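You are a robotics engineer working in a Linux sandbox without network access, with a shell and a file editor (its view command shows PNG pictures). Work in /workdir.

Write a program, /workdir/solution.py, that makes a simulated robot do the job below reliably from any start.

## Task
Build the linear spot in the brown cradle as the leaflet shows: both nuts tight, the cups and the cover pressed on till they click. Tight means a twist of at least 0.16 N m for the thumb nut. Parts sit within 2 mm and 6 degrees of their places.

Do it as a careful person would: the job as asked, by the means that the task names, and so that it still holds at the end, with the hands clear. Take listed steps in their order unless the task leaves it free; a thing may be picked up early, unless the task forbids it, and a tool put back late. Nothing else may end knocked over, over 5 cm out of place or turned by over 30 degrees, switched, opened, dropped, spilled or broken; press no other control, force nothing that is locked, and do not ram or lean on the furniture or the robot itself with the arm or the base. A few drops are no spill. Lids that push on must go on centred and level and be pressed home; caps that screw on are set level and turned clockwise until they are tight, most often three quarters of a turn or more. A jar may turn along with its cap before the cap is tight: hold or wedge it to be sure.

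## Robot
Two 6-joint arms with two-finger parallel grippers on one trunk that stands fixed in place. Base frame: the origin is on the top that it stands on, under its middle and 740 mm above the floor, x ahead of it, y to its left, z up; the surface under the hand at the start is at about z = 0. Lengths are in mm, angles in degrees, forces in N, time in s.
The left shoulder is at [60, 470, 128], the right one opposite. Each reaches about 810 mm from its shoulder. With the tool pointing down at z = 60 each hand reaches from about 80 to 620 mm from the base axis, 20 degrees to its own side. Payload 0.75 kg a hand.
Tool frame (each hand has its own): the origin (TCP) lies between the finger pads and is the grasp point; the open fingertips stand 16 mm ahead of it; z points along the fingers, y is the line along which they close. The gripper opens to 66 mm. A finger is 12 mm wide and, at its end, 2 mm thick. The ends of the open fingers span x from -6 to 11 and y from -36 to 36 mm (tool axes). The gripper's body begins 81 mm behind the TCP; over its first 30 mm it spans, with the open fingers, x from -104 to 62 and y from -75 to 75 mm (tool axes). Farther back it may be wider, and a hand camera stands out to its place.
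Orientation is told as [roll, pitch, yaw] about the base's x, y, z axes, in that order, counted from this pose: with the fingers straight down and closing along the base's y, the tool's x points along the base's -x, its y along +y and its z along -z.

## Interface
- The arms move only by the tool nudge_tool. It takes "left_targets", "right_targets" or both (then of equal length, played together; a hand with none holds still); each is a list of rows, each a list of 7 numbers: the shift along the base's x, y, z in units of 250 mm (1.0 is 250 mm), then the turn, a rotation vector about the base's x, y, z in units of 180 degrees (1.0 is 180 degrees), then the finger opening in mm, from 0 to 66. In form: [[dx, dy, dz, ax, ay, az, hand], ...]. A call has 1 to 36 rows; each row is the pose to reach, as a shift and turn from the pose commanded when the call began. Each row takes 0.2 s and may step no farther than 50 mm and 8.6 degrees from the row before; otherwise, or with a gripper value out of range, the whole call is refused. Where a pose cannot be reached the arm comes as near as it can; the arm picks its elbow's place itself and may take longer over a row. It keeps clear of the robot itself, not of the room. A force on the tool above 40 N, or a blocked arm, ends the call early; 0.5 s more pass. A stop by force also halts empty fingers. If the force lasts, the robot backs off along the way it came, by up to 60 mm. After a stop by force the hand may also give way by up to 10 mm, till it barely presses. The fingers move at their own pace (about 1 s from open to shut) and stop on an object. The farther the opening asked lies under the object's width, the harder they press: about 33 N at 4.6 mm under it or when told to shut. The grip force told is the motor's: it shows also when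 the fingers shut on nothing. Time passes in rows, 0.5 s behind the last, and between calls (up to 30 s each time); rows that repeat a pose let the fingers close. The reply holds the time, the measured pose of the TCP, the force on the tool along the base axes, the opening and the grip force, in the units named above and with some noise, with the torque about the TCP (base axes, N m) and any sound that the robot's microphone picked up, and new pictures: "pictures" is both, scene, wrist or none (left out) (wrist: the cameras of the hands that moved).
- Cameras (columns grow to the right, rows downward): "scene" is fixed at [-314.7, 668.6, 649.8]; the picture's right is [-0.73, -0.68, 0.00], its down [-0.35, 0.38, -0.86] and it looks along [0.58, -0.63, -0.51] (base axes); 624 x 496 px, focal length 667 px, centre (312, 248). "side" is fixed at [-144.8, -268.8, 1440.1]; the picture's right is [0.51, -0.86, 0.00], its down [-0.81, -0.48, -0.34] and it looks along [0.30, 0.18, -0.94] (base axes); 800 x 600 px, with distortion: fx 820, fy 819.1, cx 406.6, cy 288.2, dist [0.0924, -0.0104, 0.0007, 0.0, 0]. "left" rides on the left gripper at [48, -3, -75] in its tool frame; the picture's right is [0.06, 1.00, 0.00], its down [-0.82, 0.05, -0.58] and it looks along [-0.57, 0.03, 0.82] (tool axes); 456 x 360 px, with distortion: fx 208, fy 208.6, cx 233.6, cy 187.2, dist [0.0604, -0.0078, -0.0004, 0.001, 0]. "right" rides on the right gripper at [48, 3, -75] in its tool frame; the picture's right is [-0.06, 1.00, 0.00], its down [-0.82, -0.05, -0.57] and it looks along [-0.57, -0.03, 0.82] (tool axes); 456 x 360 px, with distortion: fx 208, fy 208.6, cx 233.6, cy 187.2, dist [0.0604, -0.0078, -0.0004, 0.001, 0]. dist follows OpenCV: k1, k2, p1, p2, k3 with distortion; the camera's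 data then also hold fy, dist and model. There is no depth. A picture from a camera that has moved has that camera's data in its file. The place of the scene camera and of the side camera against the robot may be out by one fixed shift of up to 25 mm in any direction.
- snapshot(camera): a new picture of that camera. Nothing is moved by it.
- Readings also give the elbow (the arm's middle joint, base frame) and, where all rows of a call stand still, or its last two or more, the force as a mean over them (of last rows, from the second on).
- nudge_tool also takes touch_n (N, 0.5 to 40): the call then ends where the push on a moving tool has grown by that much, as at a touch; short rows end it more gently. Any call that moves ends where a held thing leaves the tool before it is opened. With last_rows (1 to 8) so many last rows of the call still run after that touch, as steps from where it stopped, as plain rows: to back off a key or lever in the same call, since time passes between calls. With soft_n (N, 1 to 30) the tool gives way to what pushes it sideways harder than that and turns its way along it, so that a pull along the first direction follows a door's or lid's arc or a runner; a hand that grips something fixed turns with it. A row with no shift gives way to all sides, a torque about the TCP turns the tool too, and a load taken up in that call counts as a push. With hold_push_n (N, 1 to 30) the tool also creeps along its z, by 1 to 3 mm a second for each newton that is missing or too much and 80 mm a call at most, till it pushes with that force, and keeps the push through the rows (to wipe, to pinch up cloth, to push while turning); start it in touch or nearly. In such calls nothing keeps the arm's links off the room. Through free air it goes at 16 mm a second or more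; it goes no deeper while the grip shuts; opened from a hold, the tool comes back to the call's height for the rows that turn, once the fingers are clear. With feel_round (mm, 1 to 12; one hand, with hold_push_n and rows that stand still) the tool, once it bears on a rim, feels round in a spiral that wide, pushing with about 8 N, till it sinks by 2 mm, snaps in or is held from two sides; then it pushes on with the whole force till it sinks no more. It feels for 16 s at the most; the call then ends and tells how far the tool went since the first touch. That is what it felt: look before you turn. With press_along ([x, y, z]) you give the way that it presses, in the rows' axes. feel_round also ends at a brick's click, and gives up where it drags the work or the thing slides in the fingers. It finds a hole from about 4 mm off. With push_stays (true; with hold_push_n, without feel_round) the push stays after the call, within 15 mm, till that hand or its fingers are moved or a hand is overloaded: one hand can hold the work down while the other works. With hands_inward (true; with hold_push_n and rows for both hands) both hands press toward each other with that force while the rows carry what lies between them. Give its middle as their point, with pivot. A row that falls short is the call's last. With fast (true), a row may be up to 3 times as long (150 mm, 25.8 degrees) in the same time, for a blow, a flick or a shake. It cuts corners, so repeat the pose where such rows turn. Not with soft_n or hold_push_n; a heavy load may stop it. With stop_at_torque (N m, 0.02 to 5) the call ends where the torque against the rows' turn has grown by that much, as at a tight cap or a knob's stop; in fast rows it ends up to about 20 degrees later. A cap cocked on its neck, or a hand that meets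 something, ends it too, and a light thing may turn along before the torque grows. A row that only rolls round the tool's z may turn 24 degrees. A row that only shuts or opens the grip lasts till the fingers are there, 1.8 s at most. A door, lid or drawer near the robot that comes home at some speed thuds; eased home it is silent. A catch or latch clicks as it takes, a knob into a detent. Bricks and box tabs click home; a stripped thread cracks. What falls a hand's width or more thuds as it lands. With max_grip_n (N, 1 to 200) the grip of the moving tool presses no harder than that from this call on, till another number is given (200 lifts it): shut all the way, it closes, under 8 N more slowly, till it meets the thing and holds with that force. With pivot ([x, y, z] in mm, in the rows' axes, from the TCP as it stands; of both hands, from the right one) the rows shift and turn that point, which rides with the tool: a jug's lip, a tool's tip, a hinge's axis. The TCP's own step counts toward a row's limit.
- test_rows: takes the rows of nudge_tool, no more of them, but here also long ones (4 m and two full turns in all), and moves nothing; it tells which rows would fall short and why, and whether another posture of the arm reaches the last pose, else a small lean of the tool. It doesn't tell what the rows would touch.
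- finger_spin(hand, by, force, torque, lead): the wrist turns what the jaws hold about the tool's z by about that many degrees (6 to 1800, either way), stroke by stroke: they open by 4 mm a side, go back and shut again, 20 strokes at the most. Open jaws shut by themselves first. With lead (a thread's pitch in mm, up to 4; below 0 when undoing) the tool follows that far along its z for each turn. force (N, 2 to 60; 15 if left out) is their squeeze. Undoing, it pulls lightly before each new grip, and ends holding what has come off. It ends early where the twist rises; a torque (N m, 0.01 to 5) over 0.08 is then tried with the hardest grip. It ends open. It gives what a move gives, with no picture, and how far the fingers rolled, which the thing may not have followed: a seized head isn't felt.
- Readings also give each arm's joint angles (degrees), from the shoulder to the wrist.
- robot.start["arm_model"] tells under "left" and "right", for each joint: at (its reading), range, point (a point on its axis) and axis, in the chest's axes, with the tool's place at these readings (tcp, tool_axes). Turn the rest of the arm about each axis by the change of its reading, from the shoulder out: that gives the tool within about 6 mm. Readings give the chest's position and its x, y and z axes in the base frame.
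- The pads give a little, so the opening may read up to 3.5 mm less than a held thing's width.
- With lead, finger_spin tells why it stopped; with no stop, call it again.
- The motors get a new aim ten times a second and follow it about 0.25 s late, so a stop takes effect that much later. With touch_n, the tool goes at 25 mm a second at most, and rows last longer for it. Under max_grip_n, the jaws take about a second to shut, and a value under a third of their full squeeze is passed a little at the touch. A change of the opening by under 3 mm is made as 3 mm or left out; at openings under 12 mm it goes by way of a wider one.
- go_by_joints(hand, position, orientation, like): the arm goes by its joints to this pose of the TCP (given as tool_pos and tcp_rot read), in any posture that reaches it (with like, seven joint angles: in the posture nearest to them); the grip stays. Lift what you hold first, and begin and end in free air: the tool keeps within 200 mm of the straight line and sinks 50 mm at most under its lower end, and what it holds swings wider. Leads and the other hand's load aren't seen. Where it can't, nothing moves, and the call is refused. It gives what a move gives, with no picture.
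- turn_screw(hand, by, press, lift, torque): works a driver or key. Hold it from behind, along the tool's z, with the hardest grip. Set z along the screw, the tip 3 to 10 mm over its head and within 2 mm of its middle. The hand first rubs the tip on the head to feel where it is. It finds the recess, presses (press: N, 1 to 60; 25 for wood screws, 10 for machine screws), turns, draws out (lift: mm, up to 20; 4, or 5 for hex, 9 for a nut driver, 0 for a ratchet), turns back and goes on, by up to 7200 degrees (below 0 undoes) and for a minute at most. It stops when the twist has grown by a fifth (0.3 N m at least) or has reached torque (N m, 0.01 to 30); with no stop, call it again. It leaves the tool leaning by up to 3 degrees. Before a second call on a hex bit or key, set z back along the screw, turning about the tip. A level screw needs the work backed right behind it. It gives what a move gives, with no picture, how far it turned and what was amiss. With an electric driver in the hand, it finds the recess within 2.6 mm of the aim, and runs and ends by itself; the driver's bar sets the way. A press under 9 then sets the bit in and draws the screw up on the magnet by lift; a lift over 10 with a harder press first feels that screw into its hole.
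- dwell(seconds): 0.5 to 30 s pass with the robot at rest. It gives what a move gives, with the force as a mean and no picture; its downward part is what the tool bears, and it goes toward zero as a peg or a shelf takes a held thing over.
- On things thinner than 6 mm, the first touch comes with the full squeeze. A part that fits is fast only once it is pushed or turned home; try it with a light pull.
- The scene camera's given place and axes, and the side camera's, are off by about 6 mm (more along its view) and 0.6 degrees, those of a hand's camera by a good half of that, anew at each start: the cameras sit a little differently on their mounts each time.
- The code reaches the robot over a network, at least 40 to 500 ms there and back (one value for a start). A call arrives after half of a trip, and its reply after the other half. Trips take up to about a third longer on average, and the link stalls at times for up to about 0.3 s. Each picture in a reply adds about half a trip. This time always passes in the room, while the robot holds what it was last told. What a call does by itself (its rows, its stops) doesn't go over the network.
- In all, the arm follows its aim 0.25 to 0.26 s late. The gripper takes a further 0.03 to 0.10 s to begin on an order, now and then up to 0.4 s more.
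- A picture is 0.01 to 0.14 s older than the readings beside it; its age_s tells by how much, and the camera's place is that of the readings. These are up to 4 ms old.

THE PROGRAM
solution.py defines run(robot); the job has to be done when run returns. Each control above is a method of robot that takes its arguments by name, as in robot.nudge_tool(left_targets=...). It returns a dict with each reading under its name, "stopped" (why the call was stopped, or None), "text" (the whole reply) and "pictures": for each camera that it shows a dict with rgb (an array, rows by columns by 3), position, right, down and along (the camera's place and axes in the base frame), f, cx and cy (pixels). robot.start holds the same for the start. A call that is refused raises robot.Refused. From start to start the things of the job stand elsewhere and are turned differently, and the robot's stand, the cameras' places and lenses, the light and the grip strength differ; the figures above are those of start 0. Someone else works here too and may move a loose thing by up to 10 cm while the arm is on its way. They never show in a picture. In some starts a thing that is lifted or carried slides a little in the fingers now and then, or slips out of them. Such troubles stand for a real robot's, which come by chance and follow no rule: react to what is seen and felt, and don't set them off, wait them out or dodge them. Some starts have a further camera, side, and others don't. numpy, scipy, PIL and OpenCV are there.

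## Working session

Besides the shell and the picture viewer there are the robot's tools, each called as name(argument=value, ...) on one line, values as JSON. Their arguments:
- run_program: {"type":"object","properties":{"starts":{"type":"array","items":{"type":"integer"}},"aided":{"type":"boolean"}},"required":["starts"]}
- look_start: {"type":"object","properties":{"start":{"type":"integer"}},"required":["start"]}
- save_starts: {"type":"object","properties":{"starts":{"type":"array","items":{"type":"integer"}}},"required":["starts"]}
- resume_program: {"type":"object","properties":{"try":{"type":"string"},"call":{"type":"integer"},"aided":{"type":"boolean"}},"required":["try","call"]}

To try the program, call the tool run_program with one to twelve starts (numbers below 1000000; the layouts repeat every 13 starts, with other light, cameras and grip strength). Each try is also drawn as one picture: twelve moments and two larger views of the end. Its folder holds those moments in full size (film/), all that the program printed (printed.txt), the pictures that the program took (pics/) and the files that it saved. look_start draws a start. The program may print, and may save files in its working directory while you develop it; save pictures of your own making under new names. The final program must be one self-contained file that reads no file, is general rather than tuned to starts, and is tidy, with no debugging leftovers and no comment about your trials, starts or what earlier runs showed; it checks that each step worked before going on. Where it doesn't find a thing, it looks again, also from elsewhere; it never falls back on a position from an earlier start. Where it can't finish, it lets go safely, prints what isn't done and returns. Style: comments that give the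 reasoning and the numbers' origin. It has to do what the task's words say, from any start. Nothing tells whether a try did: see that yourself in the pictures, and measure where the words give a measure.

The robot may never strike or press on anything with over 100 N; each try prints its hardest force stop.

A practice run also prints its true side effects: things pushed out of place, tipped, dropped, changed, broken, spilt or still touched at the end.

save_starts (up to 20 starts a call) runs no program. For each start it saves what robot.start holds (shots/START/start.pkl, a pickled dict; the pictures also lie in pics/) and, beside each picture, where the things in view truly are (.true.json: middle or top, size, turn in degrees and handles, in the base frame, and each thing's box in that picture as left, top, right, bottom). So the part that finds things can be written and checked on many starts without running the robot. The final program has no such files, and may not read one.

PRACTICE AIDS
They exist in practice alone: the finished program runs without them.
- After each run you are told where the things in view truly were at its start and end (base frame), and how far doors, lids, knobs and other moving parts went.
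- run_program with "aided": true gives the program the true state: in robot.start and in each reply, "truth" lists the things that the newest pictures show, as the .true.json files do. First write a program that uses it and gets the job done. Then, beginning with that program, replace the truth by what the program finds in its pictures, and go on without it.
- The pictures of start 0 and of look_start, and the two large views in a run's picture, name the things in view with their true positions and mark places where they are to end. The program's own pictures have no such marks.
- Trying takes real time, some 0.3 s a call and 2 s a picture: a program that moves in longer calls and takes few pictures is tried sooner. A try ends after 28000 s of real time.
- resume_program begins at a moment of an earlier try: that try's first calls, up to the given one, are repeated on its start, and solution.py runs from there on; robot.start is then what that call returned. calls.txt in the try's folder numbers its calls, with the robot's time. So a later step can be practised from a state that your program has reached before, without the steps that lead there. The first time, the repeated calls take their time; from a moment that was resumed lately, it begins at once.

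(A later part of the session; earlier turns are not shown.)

```bash
cd /workdir/dev; cat src/c_arm.py src/d_parts.py src/e_calib.py
```

```text
# --------------------------------------------------------------------------------------
# The arm's geometry. Link lengths are those that reproduce the pose readings from the joint
# readings. The true arm differs from the read one by 18 constant errors, fitted anew in each run.
# --------------------------------------------------------------------------------------
UPPER_ARM, FOREARM, HAND = np.array([59.55, 0.0, 300.0]), 300.0, 199.75
LINKS = (('z', shift(0)), ('y', shift(0)), ('y', shift(UPPER_ARM)),
         ('z', shift(0)), ('y', shift(0, 0, FOREARM)), ('z', shift(0, 0, HAND)))
FINGERS_DOWN = np.diag([-1.0, 1.0, -1.0, 1.0])
# Standard errors before any picture: shoulder pose, joint zeros, camera mount (task's figures).
ARM_DOUBT = np.r_[2, 2, 3, np.array([0.4, 0.4, 0.2, 1, 1, 1, 3, 3, 3]) * DEG, 4, 4, 4, [0.3 * DEG] * 3]

# A finger's outline, triangulated from the hand's camera (tool axes; y from the pad outward).
BLADE = np.array([(7.3, 2.2, 17.3), (7.3, 0.2, 17.3), (-2.3, 0.2, 16.5), (-20, 4.7, -40),
                  (-26, 6.3, -60), (25, 8, -50), (21, 21, -40)])
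KNUCKLE = np.array([(20.5, 12, -36), (20.5, 45, -36), (25, 8, -50), (-26, 6.3, -60), (-26, 90, -60)])
# Balls (x, y, z, radius) that fill the gripper's body as the task gives it: rail, camera, housing, wrist.
BODY = np.array([(0, -52, -98, 27), (0, 0, -100, 36), (0, 52, -98, 27), (44, 0, -92, 20), (-45, 0, -108, 30),
                 (-78, 0, -108, 31), (-70, 0, -138, 33), (0, 0, -145, 45), (0, 0, -190, 45)], float)
GLOBE = unit([(x, y, z) for x in range(-2, 3) for y in range(-2, 3) for z in range(-2, 3) if x or y or z])


def moved(pose, balls):
    return np.c_[carry(pose, balls[:, :3]), balls[:, 3]]


def finger_hulls(opening):
    """Blade and knuckle of each finger, with points along the edges since the lens bends them."""
    part = np.linspace(0, 1, 8)[:, None, None, None]
    hulls = [(corners + (0, opening / 2, 0)) * (1, sign, 1) for sign in (1, -1) for corners in (BLADE, KNUCKLE)]
    return [(hull[:, None] * part + hull[None] * (1 - part)).reshape(-1, 3) for hull in hulls]


def hand_balls(opening):
    """The blades' three long edges as points, the knuckles and the body as balls."""
    part = np.array([0, 0.1, 0.2, 0.35, 0.5, 0.7, 1])[:, None]
    finger = np.vstack([BLADE[a] + part * (BLADE[b] - BLADE[a]) for a, b in ((0, 6), (1, 5), (2, 3))])
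    finger = np.vstack([np.c_[finger, np.zeros(len(finger))], (0, 22, -58, 24)]) + (0, opening / 2, 0, 0)
    return np.vstack([finger, finger * (1, -1, 1, 1), BODY])


def arm_balls(frames):
    """Base column, upper arm and forearm."""
    shoulder, elbow, wrist = (frames[joint][:3, 3] for joint in (1, 2, 4))
    links = ((shoulder * (1, 1, 0), shoulder, 80, 3), (shoulder, elbow, 62, 6), (elbow, wrist, 45, 7))
    return np.vstack([np.c_[np.linspace(a, b, count), np.full(count, radius)] for a, b, radius, count in links])


class Kinematics:
    def __init__(self, side, start):
        self.side = side
        self.sign = 1 if side == 'left' else -1
        self.shoulder = np.array([60.0, 470.0 * self.sign, 128.0])
        self.errors = np.zeros(18)
        self.other = self.table_colour = None
        self.mount = inverse(self.read_pose(start)) @ Picture(start['pictures'][side]).told

    def read_pose(self, reply):
        pose = shift(np.array(reply[self.side + '_tool_pos'], float))
        pose[:3, :3] = Rotation.from_euler('xyz', reply[self.side + '_tcp_rot'], degrees=True).as_matrix()
        return pose @ FINGERS_DOWN

    def read_angles(self, reply, pose=None):
        """The joint readings are rounded to 0.1 degree, so the finer pose reading sharpens them.
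        The third reading is a dummy joint; the left arm counts its upright axes backward."""
        angles = np.array(reply[self.side + '_joint angles'], float)[[0, 1, 3, 4, 5, 6]] * DEG
        angles = angles * [-self.sign, 1, 1, -self.sign, 1, -self.sign]
        frames = self.chain(angles, False)
        gap = difference(self.read_pose(reply) if pose is None else pose, frames[-1])
        slopes = self.motions(frames, frames[-1][:3, 3])
        weighted = slopes.T @ np.linalg.inv(spread(0.1, 0.05))
        return angles + np.linalg.solve(weighted @ slopes + np.eye(6) / (0.05 * DEG) ** 2, weighted @ gap)

    def chain(self, angles, true=True):
        """The frames of the six joints; the last is the tool's."""
        pose, frames = shift(self.shoulder), []
        if true:
            pose, angles = pose @ from_twist(self.errors[:6]), angles + self.errors[6:12]
        for (axis, link), angle in zip(LINKS, angles):
            pose = pose @ link @ turn(axis, angle)
            frames.append(pose)
        return frames

    def angles_for(self, tool, true=True):
        """Joint readings at which the tool has that pose, elbow up."""
        base = shift(self.shoulder) @ from_twist(self.errors[:6] * true)
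        tool = inverse(base) @ tool
        wrist = carry(tool, (0, 0, -HAND))
        upper, crook = np.linalg.norm(UPPER_ARM), math.atan2(UPPER_ARM[0], UPPER_ARM[2])
        bend = math.acos(np.clip((wrist @ wrist - upper ** 2 - FOREARM ** 2) / (2 * upper * FOREARM), -1, 1))
        waist = math.atan2(wrist[1], wrist[0])
        lean = (math.atan2(math.hypot(*wrist[:2]), wrist[2]) - crook
                - math.atan2(FOREARM * math.sin(bend), upper + FOREARM * math.cos(bend)))
        rest = inverse(turn('z', waist) @ turn('y', lean + bend + crook)) @ tool
        angles = np.array([waist, lean, bend + crook, math.atan2(rest[1, 2], rest[0, 2]),
                           math.acos(np.clip(rest[2, 2], -1, 1)), math.atan2(rest[2, 1], -rest[2, 0])])
        return wrap(angles - self.errors[6:12] * true)

    @staticmethod
    def motions(frames, point):
        """For a unit of each joint (columns): the shift of a point on the hand, and the turn."""
        axes = np.array([frame[:3, 2 if axis == 'z' else 1] for frame, (axis, _) in zip(frames, LINKS)])
        return np.c_[np.cross(axes, point - np.array(frames)[:, :3, 3]), axes].T

    def camera_on_tool(self):
        return self.mount @ from_twist(self.errors[12:])

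    def camera_motions(self, angles):
        """The twist of the hand's camera (base axes) for a unit of each of the 18 errors."""
        frames = self.chain(angles)
        return np.c_[adjoint(shift(self.shoulder)), self.motions(frames, np.zeros(3)),
                     adjoint(frames[-1] @ self.camera_on_tool())]


class HandPicture(Picture):
    """A picture by a hand's camera. It keeps the readings, so that its pose follows the calibration."""

    def __init__(self, arm, reply):
        super().__init__(reply['pictures'][arm.side])
        read = arm.read_pose(reply)
        read[:3, :3] = (self.told @ inverse(arm.mount))[:3, :3]             # told with more digits
        self.arm, self.angles = arm, arm.read_angles(reply, read)
        self.readings = {name: value for name, value in reply.items() if name != 'pictures'}
        self.place()
        self.mask_robot()

    def place(self):
        self.tool = self.arm.chain(self.angles)[-1]
        self.pose = self.tool @ self.arm.camera_on_tool()

    def mask_robot(self):
        """Hides the own fingers and the other arm. An uncalibrated mount is up to 14 pixels off."""
        margin = 2 if self.arm.errors.any() else 14
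        self.clear[:] = True
        for hull in finger_hulls(self.readings[self.arm.side + '_grip_width']):
            self.mask(carry(inverse(self.arm.camera_on_tool()), hull), margin)
        other = self.arm.other
        frames = other.chain(other.read_angles(self.readings))
        for hull in finger_hulls(self.readings[other.side + '_grip_width'])[::2]:
            self.mask(carry(inverse(self.pose) @ frames[-1], hull), margin)
        for *centre, radius in np.vstack([arm_balls(frames), moved(frames[-1], BODY)]):
            self.mask(carry(inverse(self.pose), centre) + radius * GLOBE, 0)

    def likeness(self, kind):
        """0 to 1 for each pixel: how much its colour, set against the table's, is that of a kind."""
        smooth = cv2.GaussianBlur(self.rgb, (0, 0), 0.7)
        red, green, blue = cv2.split(np.log((smooth + 5) / (self.arm.table_colour + 5)).astype(np.float32))
        mean, width = TINTS[kind]
        square = sum(((value - m) / w) ** 2 for value, m, w in zip((green, red - green, green - blue), mean, width))
        return 1 / (1 + square ** 2)


# --------------------------------------------------------------------------------------
# The parts. Sizes were measured in close pictures. Each frame has its origin at the middle of
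# the underside and its x along the part.
# --------------------------------------------------------------------------------------
PLATE_TOP = 10.0


def plate_shape(top, foot):
    return Shape().box(-145, 145, -40, 50, 0, PLATE_TOP, 2.0, top=top, foot=foot, upright=0)


def with_stops(shape):
    def stop(half, inner, outer):
        block = Shape().line((-half, outer, 18), (half, outer, 18), (0, -6, 0), (0, 0, -8))
        for x in (-half, half):
            block.line((x, inner, 18), (x, outer, 18), (-x, 0, 0), (0, 0, -8))
        return block.solid(-half, half, inner, outer, PLATE_TOP, 18)

    for angle in (0, math.pi):
        shape.join(stop(14, 115.5, 121.5), turn('z', angle + math.pi / 2))
        for x in (-85, 85):
            shape.join(stop(12, 20.5, 26.5), turn('z', angle) @ shift(x))
    return shape


def with_letters(shape):
    """The straight strokes of the print on the plate."""
    for x in (69.02, 61.19, 57.78, 51.86, 48.40, 30.49, 9.18, -11.64, -48.02, -56.53, -64.35):
        for side in (-0.92, 0.92):
            shape.line((x + side, 37, PLATE_TOP), (x + side, 45.8, PLATE_TOP), (-2 * side, 0, 0), (4 * side, 0, 0), 0, 0.5)
    bars = {45.8: ((64, 70), (42.5, 49), (-54.3, -47.5), (-62.3, -56), (-70.2, -64)),
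            37.0: ((42.7, 49), (-15.5, -8), (-54, -47.5), (3.5, 9.5), (25, 31), (-32.5, -27))}
    for y, spans in bars.items():
        inward = 1.5 * np.sign(41.4 - y)
        for x0, x1 in spans:
            shape.line((x0, y, PLATE_TOP), (x1, y, PLATE_TOP), (0, inward, 0), (0, -3 * inward, 0))
    return shape


STUDS, CELLS, TABS = (-98, 98), (-64, -32, 0, 32, 64), (-127.2, 127.2)


def sink_shape():
    """The fins hide the foot's edge. The studs' tapered tips, the ledges and the tabs have little contrast."""
    shape = Shape().box(-113.3, 113.3, -17.55, 17.55, 0, 29.6, foot=0, upright=0.3)
    for stud, angle in zip(STUDS, (0, math.pi)):
        shape.post(stud, 0, 2.6, 30, 52.5, top=0, foot=0.2)
        end = Shape().box(110, 135.2, -11, 11, 11.5, 14.9, top=0.3, foot=0, upright=0)
        shape.join(end.box(126, 128.5, -5.8, 5.8, 14.9, 28.5, top=0.5, foot=0, upright=0.5), turn('z', angle))
    return shape


def drilled(shape, places, radius, height, weight=1.0):
    """The lower rim shows through a hole, which the solid would hide: only the upper one counts."""
    for x in places:
        shape.ring((x, 0, height), radius, 5, -height, 0, weight)
    return shape


def strip_shape():
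    shape = drilled(Shape().box(-110, 110, -15, 15, 0, 1.6, foot=0), STUDS, 3.75, 1.6)
    for x in CELLS:
        shape.outline_of(x - 4, x + 4, -4, 4, 2.4, -2, -0.8, 0, 0.3)
    return shape


def cup_shape():
    """A tube whose wall is rounded off toward a thin rim."""
    shape = Shape().post(0, 0, 13.85, 0, 17.8, top=0).ring((0, 0, 20.4), 13.85, -1.8, -20, 2.6)
    return shape.post(0, 0, 12.1, 0, 20.4, top=0, foot=0, wall=0).ring((0, 0, 20.4), 12.1, 1.8, -20, 0, 0.5)


def clip_shape():
    """The frame is that of the orange body; the wire loop points along +x."""
    shape = Shape().box(-6.4, 6.4, -11, 11, 0, 16, 0.4)
    return shape.outline_of(-2.1, 2.1, -6.6, 6.6, 16, 4, -16).solid(6.4, 33, -7.5, 7.5, 1, 3)


SHAPES = {
    'cradle': with_letters(with_stops(plate_shape(0.15, 0))),      # the bevel blurs the outline
    'rails': Shape().box(229, 241, -62, 62, 0, 14).box(369, 381, -62, 62, 0, 14),    # in the cradle's frame
    'leaflet': Shape().box(0, 2, -211, 211, 0, 298, top=0.5, foot=1.0, upright=1.0),
    'sink': sink_shape(),
    'bar': drilled(Shape().box(-110, 110, -15, 15, 0, 4), STUDS, 3.7, 4),
    'strip': strip_shape(),
    'carrier': drilled(drilled(Shape().box(-110, 110, -16, 16, 0, 8), STUDS, 3.5, 8), CELLS, 8.34, 8),
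    'nut': drilled(Shape().post(0, 0, 11.0, 2.5, 14, top=0).ring((0, 0, 14), 10.5, -7, -2), [0], 3.25, 14),
    'lens': Shape().post(0, 0, 10.3, 6, 15).post(0, 0, 7.6, 0, 6, top=0, foot=0.3, wall=0.3),
    'cup': cup_shape(),
    'clip': clip_shape(),
    'cover': drilled(Shape().box(-116.5, 116.5, -21.5, 21.5, 0, 38, 0.5), CELLS, 14.7, 38),
}
# The leaflet is an A3 board; its frame lies in its lower edge, with z up its face and x behind it.
LEAFLET_LEAN, LEAFLET_FOOT = 30.3 * DEG, 4.4
SIZES = {'sink': (226, 36, 30), 'bar': (220, 30, 4), 'strip': (220, 30, 1.6), 'carrier': (220, 32, 8),
         'nut': (22, 22, 14), 'lens': (20.6, 20.6, 15), 'cup': (27.6, 27.6, 20), 'clip': (12.8, 22, 16),
         'cover': (233, 43, 38), 'cradle': (290, 90, PLATE_TOP)}
ROUND, FLAT = ('nut', 'lens', 'cup'), ('bar', 'strip', 'carrier')
# Colour against the table's, in logarithms (brightness, red over green, green over blue): the
# mean and the spread. Metal and gloss vary much in brightness.
TINTS = {'cradle': ((-0.35, 0.40, 0.24), (0.35, 0.13, 0.13)), 'sink': ((0.0, 0.11, -0.09), (0.8, 0.11, 0.075)),
         'bar': ((0.05, 0.50, 0.44), (0.7, 0.2, 0.16)), 'strip': ((0.07, -0.50, 0.32), (0.5, 0.28, 0.2)),
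         'carrier': ((0.65, 0.09, 0.02), (0.3, 0.12, 0.1)), 'nut': ((0.15, 0.30, 0.95), (0.8, 0.22, 0.4)),
         'lens': ((0.47, 0.06, -0.05), (0.25, 0.1, 0.08)), 'cup': ((-1.8, 0.04, 0.0), (1.2, 0.3, 0.3)),
         'clip': ((-0.05, 0.66, 0.38), (0.6, 0.25, 0.3)), 'cover': ((0.62, 0.08, -0.02), (0.35, 0.12, 0.1))}


class Thing:
    def __init__(self, kind, pose, score=1.0):
        self.kind, self.pose, self.score, self.shape = kind, pose, score, SHAPES[kind]


def gather(things, weight=0.0):
    shape = Shape()
    for thing in things:
        shape.join(thing.shape, thing.pose, weight)
    return shape


# --------------------------------------------------------------------------------------
# Calibration: the cradle and the parts lie level on the table, so pictures of them from many
# postures give both their places and each arm's errors.
# --------------------------------------------------------------------------------------
def plate_only(picture, cradle):
    """The picture reduced to the wooden patches on the plate's expected place, without stops,
    letters and thin rails."""
    patch = (cv2.GaussianBlur(picture.likeness('cradle'), (0, 0), 1.0) > 0.3).astype(np.uint8)
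    outlines = cv2.findContours(cv2.morphologyEx(patch, cv2.MORPH_CLOSE, disc(4)),
                                cv2.RETR_EXTERNAL, cv2.CHAIN_APPROX_SIMPLE)[0]
    cv2.drawContours(patch, outlines, -1, 1, -1)
    labels = cv2.connectedComponents(cv2.morphologyEx(patch, cv2.MORPH_OPEN, disc(8)))[1]
    plate = [(x, y, PLATE_TOP) for x in range(-120, 121, 10) for y in (-20, 5, 30)]
    pixels = picture.project(carry(inverse(picture.pose) @ cradle.pose, plate))
    column, row = np.round(pixels[picture.shows(pixels)]).astype(int).T
    votes = np.bincount(labels[row, column], minlength=2)[1:]
    patch = np.isin(labels, 1 + np.nonzero(votes > 2)[0]).astype(np.float32)
    plain = copy.copy(picture)
    plain.rgb = np.dstack([cv2.GaussianBlur(patch, (0, 0), 1.0) * 200] * 3)
    return plain


def calibrate(arms, pictures, cradle):
    """Uncalibrated, the cradle is up to 40 pixels off. Its patch, then its outline and stops, bring
    it within the 3 pixels in which no stroke of the print is mistaken for its neighbour."""
    for reaches in ((50, 30, 20, 10), (15, 8, 5)):
        adjust(arms, [(plate_only(picture, cradle), cradle, plate_shape(1, 1)) for picture in pictures], reaches)
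        for picture in pictures:
            picture.place()
            picture.mask_robot()
    adjust(arms, [(picture, cradle, with_stops(plate_shape(1, 0))) for picture in pictures], (9, 6, 4, 2.5))
    return adjust(arms, [(picture, cradle, cradle.shape) for picture in pictures], (2.5, 1.5, 1.5))


def adjust(arms, sightings, reaches):
    """Gauss-Newton on the arms' errors and on each thing's x, y and yaw. A sighting is a picture,
    a thing and the shape to look for. Gives the share of the edges that were found."""
    things = list(dict.fromkeys(thing for _, thing, _ in sightings))
    pictures = dict.fromkeys(picture for picture, _, _ in sightings)
    weak = np.r_[ARM_DOUBT, ARM_DOUBT, [100, 100, 1] * len(things)] ** -2.0
    for reach in reaches:
        marks = [(Marks(picture, inverse(picture.pose) @ thing.pose, shape), thing) for picture, thing, shape in sightings]
        marks = [(mark, thing) for mark, thing in marks if len(mark.points)]
        for mark, _ in marks:
            mark.search(reach + 1)
        for scale in np.geomspace(reach * 0.7, max(0.6, reach * 0.3), 4):
            normal, found = np.diag(weak), 0.0
            pull = -weak * np.r_[arms[0].errors, arms[1].errors, np.zeros(3 * len(things))]
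            for mark, thing in marks:
                picture, to_thing = mark.picture, adjoint(inverse(thing.pose))
                info, push, fitting = mark.evidence(inverse(picture.pose) @ thing.pose, scale)
                # A picture is no better than its pose reading, however many edges it shows.
                at_tool = to_thing @ adjoint(picture.tool)
                soften = np.linalg.inv(np.eye(6) + info @ at_tool @ spread(0.12, 0.03) @ at_tool.T)
                slopes = np.zeros((6, len(weak)))
                first = 18 * arms.index(picture.arm)
                slopes[:, first:first + 18] = -to_thing @ picture.arm.camera_motions(picture.angles)
                slopes[[0, 1, 5], 36 + 3 * things.index(thing) + np.arange(3)] = 1
                normal += slopes.T @ soften @ info @ slopes
                pull += slopes.T @ soften @ push
                found += fitting
            step = np.linalg.solve(normal, pull)
            arms[0].errors += step[:18]
            arms[1].errors += step[18:36]
            for thing, change in zip(things, step[36:].reshape(-1, 3)):
                thing.pose = thing.pose @ lying(*change)
            for picture in pictures:
                picture.place()
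    return found / max(1.0, sum(mark.weights.sum() for mark, _ in marks))
```

```bash
cd /workdir/dev; cat src/f_motion.py src/g_find.py
```

```text
# --------------------------------------------------------------------------------------
# Moving an arm. All poses are true ones; they are turned into commands at the last moment.
# --------------------------------------------------------------------------------------
REACH = 588.0           # shoulder to wrist; the straight arm is 606 long
JOINT_LOW = np.array([-170, -100, 8, -170, 12, -170]) * DEG
JOINT_HIGH = np.array([170, 68, 170, 170, 122, 170]) * DEG
STIFFNESS = np.array([43, 250, 227, 37, 45, 20]) * 1000.0     # N mm for a radian of lead
WEIGHTS = (5.8, 3.3, 4.4)       # N that the motors leave uncarried at elbow, wrist and hand
BAND = np.array([0.25, 0.40, 0.28, 0.14, 0.11, 0.29]) * DEG
BAND_PER_SAG = np.array([0, 0.3, 0.2, 0, 0, 0])
MOST_LEAD = np.array([9, 9, 9, 0.8, 0.8, 1.5]) * DEG       # at the wrist, about 3 N sideways
APPROACH = 30.0         # the straight way down to a grasp, clear of a small part
SWAY = 1.7              # mm at the hand; just enough to break the wrist loose


def hand_pose(position, heading, tilt=0.0, roll=0.0):
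    """Fingers down, the camera looking toward `heading`, the fingertips leaning that way by `tilt`."""
    return shift(np.array(position, float)) @ turn('z', heading) @ turn('y', -tilt) @ turn('x', roll) @ FINGERS_DOWN


def span(kind, hold):
    """A part's size between the pads, given its pose in the tool."""
    return SIZES[kind][0 if abs(hold[1, 0]) > 0.7 else 1]


class Trouble(Exception):
    """A step did not work as planned."""


class Link:
    """The robot and its newest reply, which holds the readings of both arms."""

    def __init__(self, robot):
        self.robot, self.reply = robot, robot.start
        self.snaps = 0

    def call(self, name, **arguments):
        try:
            self.reply = getattr(self.robot, name)(**arguments)
        except self.robot.Refused as refusal:
            raise Trouble(str(refusal))
        self.snaps += 'snap' in (self.reply.get('heard') or '')
        return self.reply


class Arm(Kinematics):
    """Each joint is a spring between command and link, with dry friction. So a command is the
    wanted angle, plus the spring's stretch under gravity and any wanted push, plus the friction's
    dead band in the way of travel."""

    def __init__(self, link, side):
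        super().__init__(side, link.reply)
        self.link = link
        self.aim = self.read_pose(link.reply)           # the commanded pose, in the readings' terms
        self.lost = True                                # is that pose only an estimate?
        self.opening = 66.0
        self.held = self.hold = None                    # the part in the fingers, and its pose in the tool
        self.load = 0.0                                 # N, the weight of what the hand holds

    @property
    def angles(self):
        return self.read_angles(self.link.reply)

    @property
    def commanded(self):
        return self.angles_for(self.aim, False)

    @property
    def tool(self):
        return self.chain(self.angles)[-1]

    @property
    def width(self):
        return self.link.reply[self.side + '_grip_width']

    def holds(self):
        """The pads give, so the opening reads about 1 mm under the part's width."""
        return abs(self.width - span(self.held.kind, self.hold) + 1.0) < 5

    def held_balls(self):
        return moved(self.hold, outline_balls(self.held.kind))

    def stretch(self, angles, force, point=(0, 0, 0)):
        """How far the commands must lead for the hand to exert a force at a point (tool axes)."""
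        frames = self.chain(angles)
        return force @ self.motions(frames, carry(frames[-1], point))[:3] / STIFFNESS

    def sag(self, angles):
        frames = self.chain(angles)
        places = (frames[2][:3, 3], frames[4][:3, 3], carry(frames[5], (-10, 0, -120)), frames[5][:3, 3])
        torque = sum(weight * self.motions(frames, place)[2] * (np.arange(6) < joints)
                     for weight, place, joints in zip((*WEIGHTS, self.load), places, (2, 4, 6, 6)))
        return torque / STIFFNESS

    def rest(self, angles):
        """The command under which the arm stays where it is."""
        return angles + self.sag(angles)

    def band(self, angles):
        return BAND + BAND_PER_SAG * np.abs(self.sag(angles))

    def strain(self, tool, spare=0.0):
        """0 for an easy posture, more toward a straight arm or a joint's end, infinite beyond."""
        length = np.linalg.norm(carry(tool, (0, 0, -HAND)) - self.shoulder)
        if length > REACH - spare:
            return math.inf
        angles = self.angles_for(tool)
        room = np.minimum(angles - JOINT_LOW, JOINT_HIGH - angles) / DEG
        if room.min() < spare:
            return math.inf
        return (max(0.0, length - 540) / 25) ** 2 + (np.maximum(0, 1 - room / (15, 15, 15, 120, 12, 90)) ** 2).sum() * 3

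    def raised(self, tool, height):
        """The pose lifted to at least that height, and drawn in as far as the reach demands."""
        tool = shift(0, 0, max(0.0, height - tool[2, 3])) @ tool
        wrist = carry(tool, (0, 0, -HAND)) - self.shoulder
        excess = math.hypot(*wrist[:2]) - math.sqrt((REACH - 1) ** 2 - wrist[2] ** 2)
        return shift(-unit(wrist * (1, 1, 0)) * max(0.0, excess)) @ tool

    def polar(self, tool):
        """Azimuth, radius and height about the shoulder, lean, and roll. Blending these keeps a
        path within reach and the wrist's roll off its end stops."""
        x, y = tool[:2, 3] - self.shoulder[:2]
        azimuth = math.atan2(y, x)
        local = FINGERS_DOWN @ turn('z', -azimuth) @ tool
        lean = unit(np.cross(UP, local[:3, 2])) * math.acos(min(1.0, local[2, 2]))
        roll = yaw_of(inverse(from_twist(np.r_[0, 0, 0, lean])) @ local)
        return np.r_[azimuth, math.hypot(x, y), tool[2, 3], lean[:2], roll]

    def from_polar(self, polar):
        azimuth, radius, height, lean_x, lean_y, roll = polar
        return (lying(*self.shoulder[:2], azimuth, height) @ shift(radius) @ FINGERS_DOWN
                @ from_twist([0, 0, 0, lean_x, lean_y, 0]) @ turn('z', roll))

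    def path(self, goal, start=None, step=28.0):
        """Poses for the rows to a goal, starting and ending gently."""
        a, b = self.polar(self.tool if start is None else start), self.polar(goal)
        change = b - a
        length = math.hypot(change[0] * max(a[1], b[1]), change[1], change[2])
        swing = abs(change[5] - change[0]) + math.hypot(*change[3:5]) * 1.5
        count = max(1, math.ceil(max(length / step, swing / (6 * DEG))))
        part = np.arange(1, count + 1) / count
        return [self.from_polar(a + change * t) for t in part - 0.25 * np.sin(2 * math.pi * part) / (2 * math.pi)]

    def command(self, commands, opening=None, **options):
        """One call, with a row for each set of joint commands."""
        self.opening = self.opening if opening is None else float(np.clip(opening, 0, 66))
        aims = [self.chain(angles, False)[-1] for angles in commands] or [self.aim]
        rows = [[*difference(aim, self.aim) / np.repeat((250, math.pi), 3), self.opening] for aim in aims]
        options.setdefault('pictures', 'none')
        reply = self.link.call('nudge_tool', **{self.side + '_targets': np.array(rows).tolist()}, **options)
        self.aim = aims[-1]
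        short = [name for name in reply if 'out of reach' in name]
        if reply['stopped'] or short:
            # A stop makes the measured pose the commanded one, under which the arm would sink.
            self.lost = True
            if reply['stopped']:
                self.aim = self.read_pose(reply)
            raise Trouble(reply['stopped'] or short[0])
        return reply

    def reset(self, tool):
        """Rows are relative, and the command is not told. Only this move sets it outright."""
        aim = self.chain(self.rest(self.angles_for(tool)), False)[-1]
        orientation = Rotation.from_matrix((aim @ FINGERS_DOWN)[:3, :3]).as_euler('xyz', degrees=True)
        self.link.call('go_by_joints', hand=self.side, position=aim[:3, 3].tolist(), orientation=orientation.tolist())
        self.aim, self.lost = aim, False

    def follow(self, poses, opening=None, **options):
        """The arm trails by 0.25 s, so the last pose is held for two more rows. Then the lead is
        taken back, or the joints would creep on by it."""
        before, lead, commands = self.angles, np.zeros(6), []
        for pose in poses:
            angles = self.angles_for(pose)
            lead = np.clip(lead + 5 * (angles - before), -self.band(angles), self.band(angles))
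            commands.append(self.rest(angles) + lead)
            before = angles
        commands += [commands[-1]] * 2 + [self.rest(before)]
        while len(commands) > 36:
            self.command(commands[:30], opening)
            commands = commands[30:]
        return self.command(commands, opening, **options)

    def go(self, goal, opening=None, step=28.0, **options):
        return self.follow(self.path(goal, step=step), opening, **options)

    def look(self):
        """A row that stands still brings the joint readings with the picture; a snapshot does not."""
        return HandPicture(self, self.command([], pictures='wrist'))

    def grip(self, opening, **options):
        self.command([], opening, **options)
        return self.width

    def ease(self, commands, sway=0.0):
        """Blends into new commands. The wrist's joints stick, then jump by 1 to 2 mm at the hand;
        swayed in a shrinking spiral of so many mm they come to rest within 0.5 mm instead."""
        start = self.commanded
        count = max(4 if sway else 2, 1 + int(np.abs(commands - start).sum() / (3 * DEG)))
        rows = [start + (commands - start) * min(1, k / count) for k in range(1, max(count, 12 * bool(sway)) + 2)]
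        for k, row in enumerate(rows[:12]):
            phase = (k + 0.5) * math.pi / 2
            row[3:] += np.array([math.sin(phase), math.cos(phase), math.cos(phase)]) * sway / HAND * (1 - k / 12)
        return self.command(rows)

    def relax(self, push=0.0):
        """Takes all lead off the joints, but for a downward push of so many N."""
        self.ease(self.rest(self.angles) + self.stretch(self.angles, -push * UP))

    def offset(self, goal, point):
        """What a point of the hand (tool axes) lacks to its goal once the shoulder has swung it to
        the goal's height (x, y and turn about z), and the wrist's turns that would make it up."""
        frames = self.chain(self.angles)
        here = frames[-1] @ shift(np.array(point, float))
        slopes = self.motions(frames, here[:3, 3])
        level = (np.eye(6) - np.outer(slopes[:, 1], np.eye(6)[2]) / slopes[2, 1])[[0, 1, 5]]
        gap = level @ difference(goal @ shift(np.array(point, float)), here)
        return gap, np.r_[0, 0, 0, np.linalg.solve(level @ slopes[:, 3:], gap)]

    def steered(self, goal, point):
        """The commands with the wrist's moved on toward the goal's line. The three big joints are
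        too coarse for this, and are left as they stick."""
        rest = self.rest(self.angles)
        return rest + np.clip(self.commanded + 0.65 * self.offset(goal, point)[1] - rest, -MOST_LEAD, MOST_LEAD)

    def settle(self, goal, point, within=0.5, twist=1.0 * DEG):
        """Lines a point of the hand up over its goal. Gives the mm by which it is still off."""
        for attempt in range(8):
            gap = self.offset(goal, point)[0]
            if np.hypot(*gap[:2]) < within and abs(gap[2]) < twist:
                break
            if np.hypot(*gap[:2]) > 3.0 and attempt < 2:
                self.go(shift(0, 0, max(6.0, self.tool[2, 3] - goal[2, 3])) @ goal, step=4)
            else:
                self.ease(self.steered(goal, point), SWAY)
        return np.hypot(*self.offset(goal, point)[0][:2])

    def lower(self, goal, point, height=0.0, force=4.0, sway=SWAY):
        """Lets a point of the hand down by the shoulder to so many mm over its goal, or till it is
        held up with about that force. Above the goal the wrist keeps it in line; below, guides do.
        Gives the height reached."""
        before = math.inf
        for _ in range(20):
            angles = self.angles
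            frames = self.chain(angles)
            here = carry(frames[-1], point)
            over, lever = here[2] - carry(goal, point)[2], -self.motions(frames, here)[2, 1]
            rest, band = self.rest(angles)[1], self.band(angles)[1]
            lead, most = self.commanded[1] - rest, band + force * lever / STIFFNESS[1]
            if over < height + 0.6 or (lead > most - 0.05 * DEG and before - over < 0.3):
                break
            commands = self.steered(goal, point) if over > 0 else self.commanded
            lead = max(lead, 0.2 * band) + (0.6 + 0.6 * (over - height)) / lever
            commands[1], before = rest + min(lead, most), over
            self.ease(commands, sway)
        # With its lead left on, the shoulder would creep on by 0.3 mm a second.
        self.ease(self.commanded - np.eye(6)[1] * lead)
        return carry(self.tool, point)[2] - carry(goal, point)[2]

    def roll(self, angle, step, **options):
        """Turns the last joint alone to an angle, by so much a row. Gives the torque against it."""
        start = self.commanded
        count = max(1, math.ceil(abs(angle - start[5]) / step))
        rows = [start + np.eye(6)[5] * (angle - start[5]) * k / count for k in range(1, count + 1)]
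        return self.command(rows + rows[-1:] * 2, **options)[self.side + '_wrist_torque'][2]

    def push(self, point):
        """Loads the joints' springs just as a downward force at the point needs, so the hand does
        not lean sideways on the work, by 3 N more each time till something snaps. The friction
        takes about 4 N of it, and 40 N stop the robot."""
        angles, start, snaps = self.angles, carry(self.tool, point), self.link.snaps
        rest, lead, before = self.rest(angles), self.stretch(angles, -UP, point), 0.0
        for force in range(12, 43, 3):
            self.command([rest + lead * part for part in np.r_[np.linspace(before, force, 2 + (force - int(before)) // 2)[1:], force]])
            before = force
            note('  pushed', force, carry(self.tool, point) - start, self.width, self.link.reply[self.side + '_wrist_force'])
            if self.link.snaps > snaps or np.linalg.norm(carry(self.tool, point) - start) > 9:
                break
        self.command([rest + lead * part for part in np.linspace(before, 0, 7)[1:]])

    def rise(self, height=APPROACH):
        """Straight up and out of the work, where a lost command can be set anew."""
        self.go(self.raised(self.tool, self.tool[2, 3] + height), step=8)
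        if self.lost:
            self.reset(self.tool)


# --------------------------------------------------------------------------------------
# Finding things: colour proposes places in a view from above, the fit of the edges decides.
# --------------------------------------------------------------------------------------
class TopView:
    CELL = 2.0

    def __init__(self, pictures, low=(-80, -660), high=(760, 660)):
        self.pictures = pictures
        self.grid = np.dstack(np.meshgrid(*map(np.arange, low, high, [self.CELL] * 2), indexing='ij'))

    def likeness(self, kind, height):
        """The pictures' mean on a level plane, with near and steep views counting most."""
        points = np.dstack([self.grid, np.full(self.grid.shape[:2], height)])
        total, weights = np.zeros(points.shape[:2]), np.full(points.shape[:2], 1e-4)
        for picture in self.pictures:
            near = np.linalg.norm(self.grid - picture.pose[:2, 3], axis=2) < 450
            if near.any():
                rows, columns = np.nonzero(near)
                window = np.s_[rows.min():rows.max() + 1, columns.min():columns.max() + 1]
                local = carry(inverse(picture.pose), points[window])
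                pixels = picture.project(local)
                weight = picture.shows(pixels) * ((picture.pose[2, 3] - height) * 200 / (local ** 2).sum(2)) ** 2
                total[window] += weight * picture.sample(pixels, picture.likeness(kind))
                weights[window] += weight
        return (total / weights).astype(np.float32)

    def peaks(self, image, length, width, count, is_round=False, allowed=True):
        """The best places for a patch that is filled, and empty for 8 mm around it."""
        half = int((math.hypot(length, width) / 2 + 12) / self.CELL)
        offsets = np.dstack(np.mgrid[-half:half + 1, -half:half + 1]) * self.CELL
        yaws = [0.0] if is_round else np.arange(0, 180, 3 if length > 100 else 15) * DEG
        best, best_yaw = np.full(image.shape, -1.0), np.zeros(image.shape)
        for yaw in yaws:
            local = np.abs(offsets @ turn('z', yaw)[:2, :2])
            out = np.linalg.norm(local, axis=2) - width / 2 if is_round else (local - (length / 2, width / 2)).max(2)
            inside, around = out < 0, (out > 2) & (out < 10)
            response = cv2.filter2D(image, -1, inside / inside.sum() - 0.8 * around / around.sum())
            best_yaw[response > best] = yaw
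            best = np.maximum(best, response)
        best *= allowed
        found = []
        for _ in range(count):
            at = np.unravel_index(best.argmax(), best.shape)
            if best[at] > 0.08:
                found.append((float(best[at]), lying(*self.grid[at], best_yaw[at])))
            best[np.linalg.norm(self.grid - self.grid[at], axis=2) < max(18, 0.6 * width)] = 0
        return found

    def cradle(self):
        """The plate's middle is 5 mm off the cradle's origin; its lettered side faces the robot."""
        for _, pose in self.peaks(self.likeness('cradle', PLATE_TOP), *SIZES['cradle'][:2], 1):
            return pose @ turn('z', math.pi * (pose[0, 1] > 0)) @ shift(0, -5)

    def leaflet(self):
        """Its lower edge is the only straight one of 420 mm with white behind and table before it."""
        white = cv2.morphologyEx(self.likeness('cover', LEAFLET_FOOT), cv2.MORPH_CLOSE, disc(4))
        offsets = np.dstack(np.mgrid[-50:51, -115:116]) * self.CELL
        found = []
        for yaw in np.arange(-20, 21, 2) * DEG:
            x, y = np.moveaxis(offsets @ turn('z', yaw)[:2, :2], 2, 0)
            inside = (np.abs(y) < 211) & (x > 0) & (x < 20)
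            around = (np.abs(y) < 228) & (x > -16) & (x < 20) & ~inside
            response = cv2.filter2D(white, -1, inside / inside.sum() - around / around.sum())
            at = np.unravel_index(response.argmax(), response.shape)
            found.append((response[at], *self.grid[at], yaw))
        return lying(*max(found)[1:], LEAFLET_FOOT) @ turn('y', LEAFLET_LEAN)

    def parts(self, kind, count, known):
        """Up to so many parts of a kind, outside the known solids. Flat ones may lie on the rails
        or, tilted, half on them."""
        length, width, height = SIZES[kind]
        found = []
        for level in (0.0, 14.0) if kind in FLAT else (0.0,):
            image = self.likeness(kind, level + height * (0.6 if kind == 'cup' else 1))
            for colour, pose in self.peaks(image, length, width, count + 8, kind in ROUND):
                if known.distance(carry(pose, (0, 0, level + height * 0.6))) > min(width, height) * 0.3:
                    thing = self.fitted(kind, shift(0, 0, level) @ pose, known)
                    found.append((thing.score * min(1.0, colour / 0.4) ** 0.5, thing))
        things = []
        for merit, thing in sorted(found, key=lambda entry: -entry[0]):
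            if length > 100 and merit > 0.3 and not things:
                # Colour says little about the place along a long part.
                thing = max((self.fitted(kind, thing.pose @ shift(x), known) for x in range(-24, 25, 8)),
                            key=lambda other: other.score)
            apart = all(np.linalg.norm(thing.pose[:2, 3] - other.pose[:2, 3]) > 0.8 * width for other in things)
            if apart and len(things) < count and merit > 0.3 and thing.score > 0.62:
                things.append(thing)
        return things

    def fitted(self, kind, guess, known):
        views = views_of(self.pictures, guess)
        doubt = spread((4, 4, 5), (2, 4, 2)) if SIZES[kind][0] > 100 else spread((4, 4, 2), (1, 1, 10))
        fit = Fit(views, SHAPES[kind], guess, doubt, (7, 4, 2.5, 1.5), known)
        pose = loop_outward(views, fit.pose) if kind == 'clip' else fit.pose
        return Thing(kind, pose, fit.score * min(1.0, fit.count / 30))


def views_of(pictures, pose, count=7):
    """The nearest pictures that show a place, each with its camera's pose."""
    shown = [picture for picture in pictures
             if picture.shows(picture.project(carry(inverse(picture.pose) @ pose, [(-10, 0, 5), (10, 0, 5)]))).any()]
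    shown.sort(key=lambda picture: np.linalg.norm(picture.pose[:3, 3] - pose[:3, 3]))
    return [(picture, picture.pose) for picture in shown[:count]]


def loop_outward(views, pose):
    """A clip's body is the same both ways round. The wire shows as a line, dark or bright,
    against the table 2 mm to either side of it."""
    wires = np.array([[[(x, side * y, 2.0) for x in range(14, 31, 2)] for y in np.arange(3.5, 10.6, 0.5)] for side in (1, -1)])

    def contrast(guess):
        lines = [0.0]
        for picture, camera in views:
            for wire in wires:
                pixels = picture.project(carry(inverse(camera) @ guess, wire))
                seen = picture.shows(pixels).all(0) & ~SHAPES['clip'].hides(wire[7] + UP * 2, (inverse(guess) @ camera)[:3, 3])
                if seen.sum() > 3:
                    across = picture.sample(pixels).mean(2)[:, seen].mean(1)
                    one, middle, two = across[:-8], across[4:-4], across[8:]
                    lines.append(np.maximum(np.minimum(one, two) - middle, middle - np.maximum(one, two)).max())
        return np.mean(lines)

    return max(pose, pose @ turn('z', math.pi), key=contrast)
```

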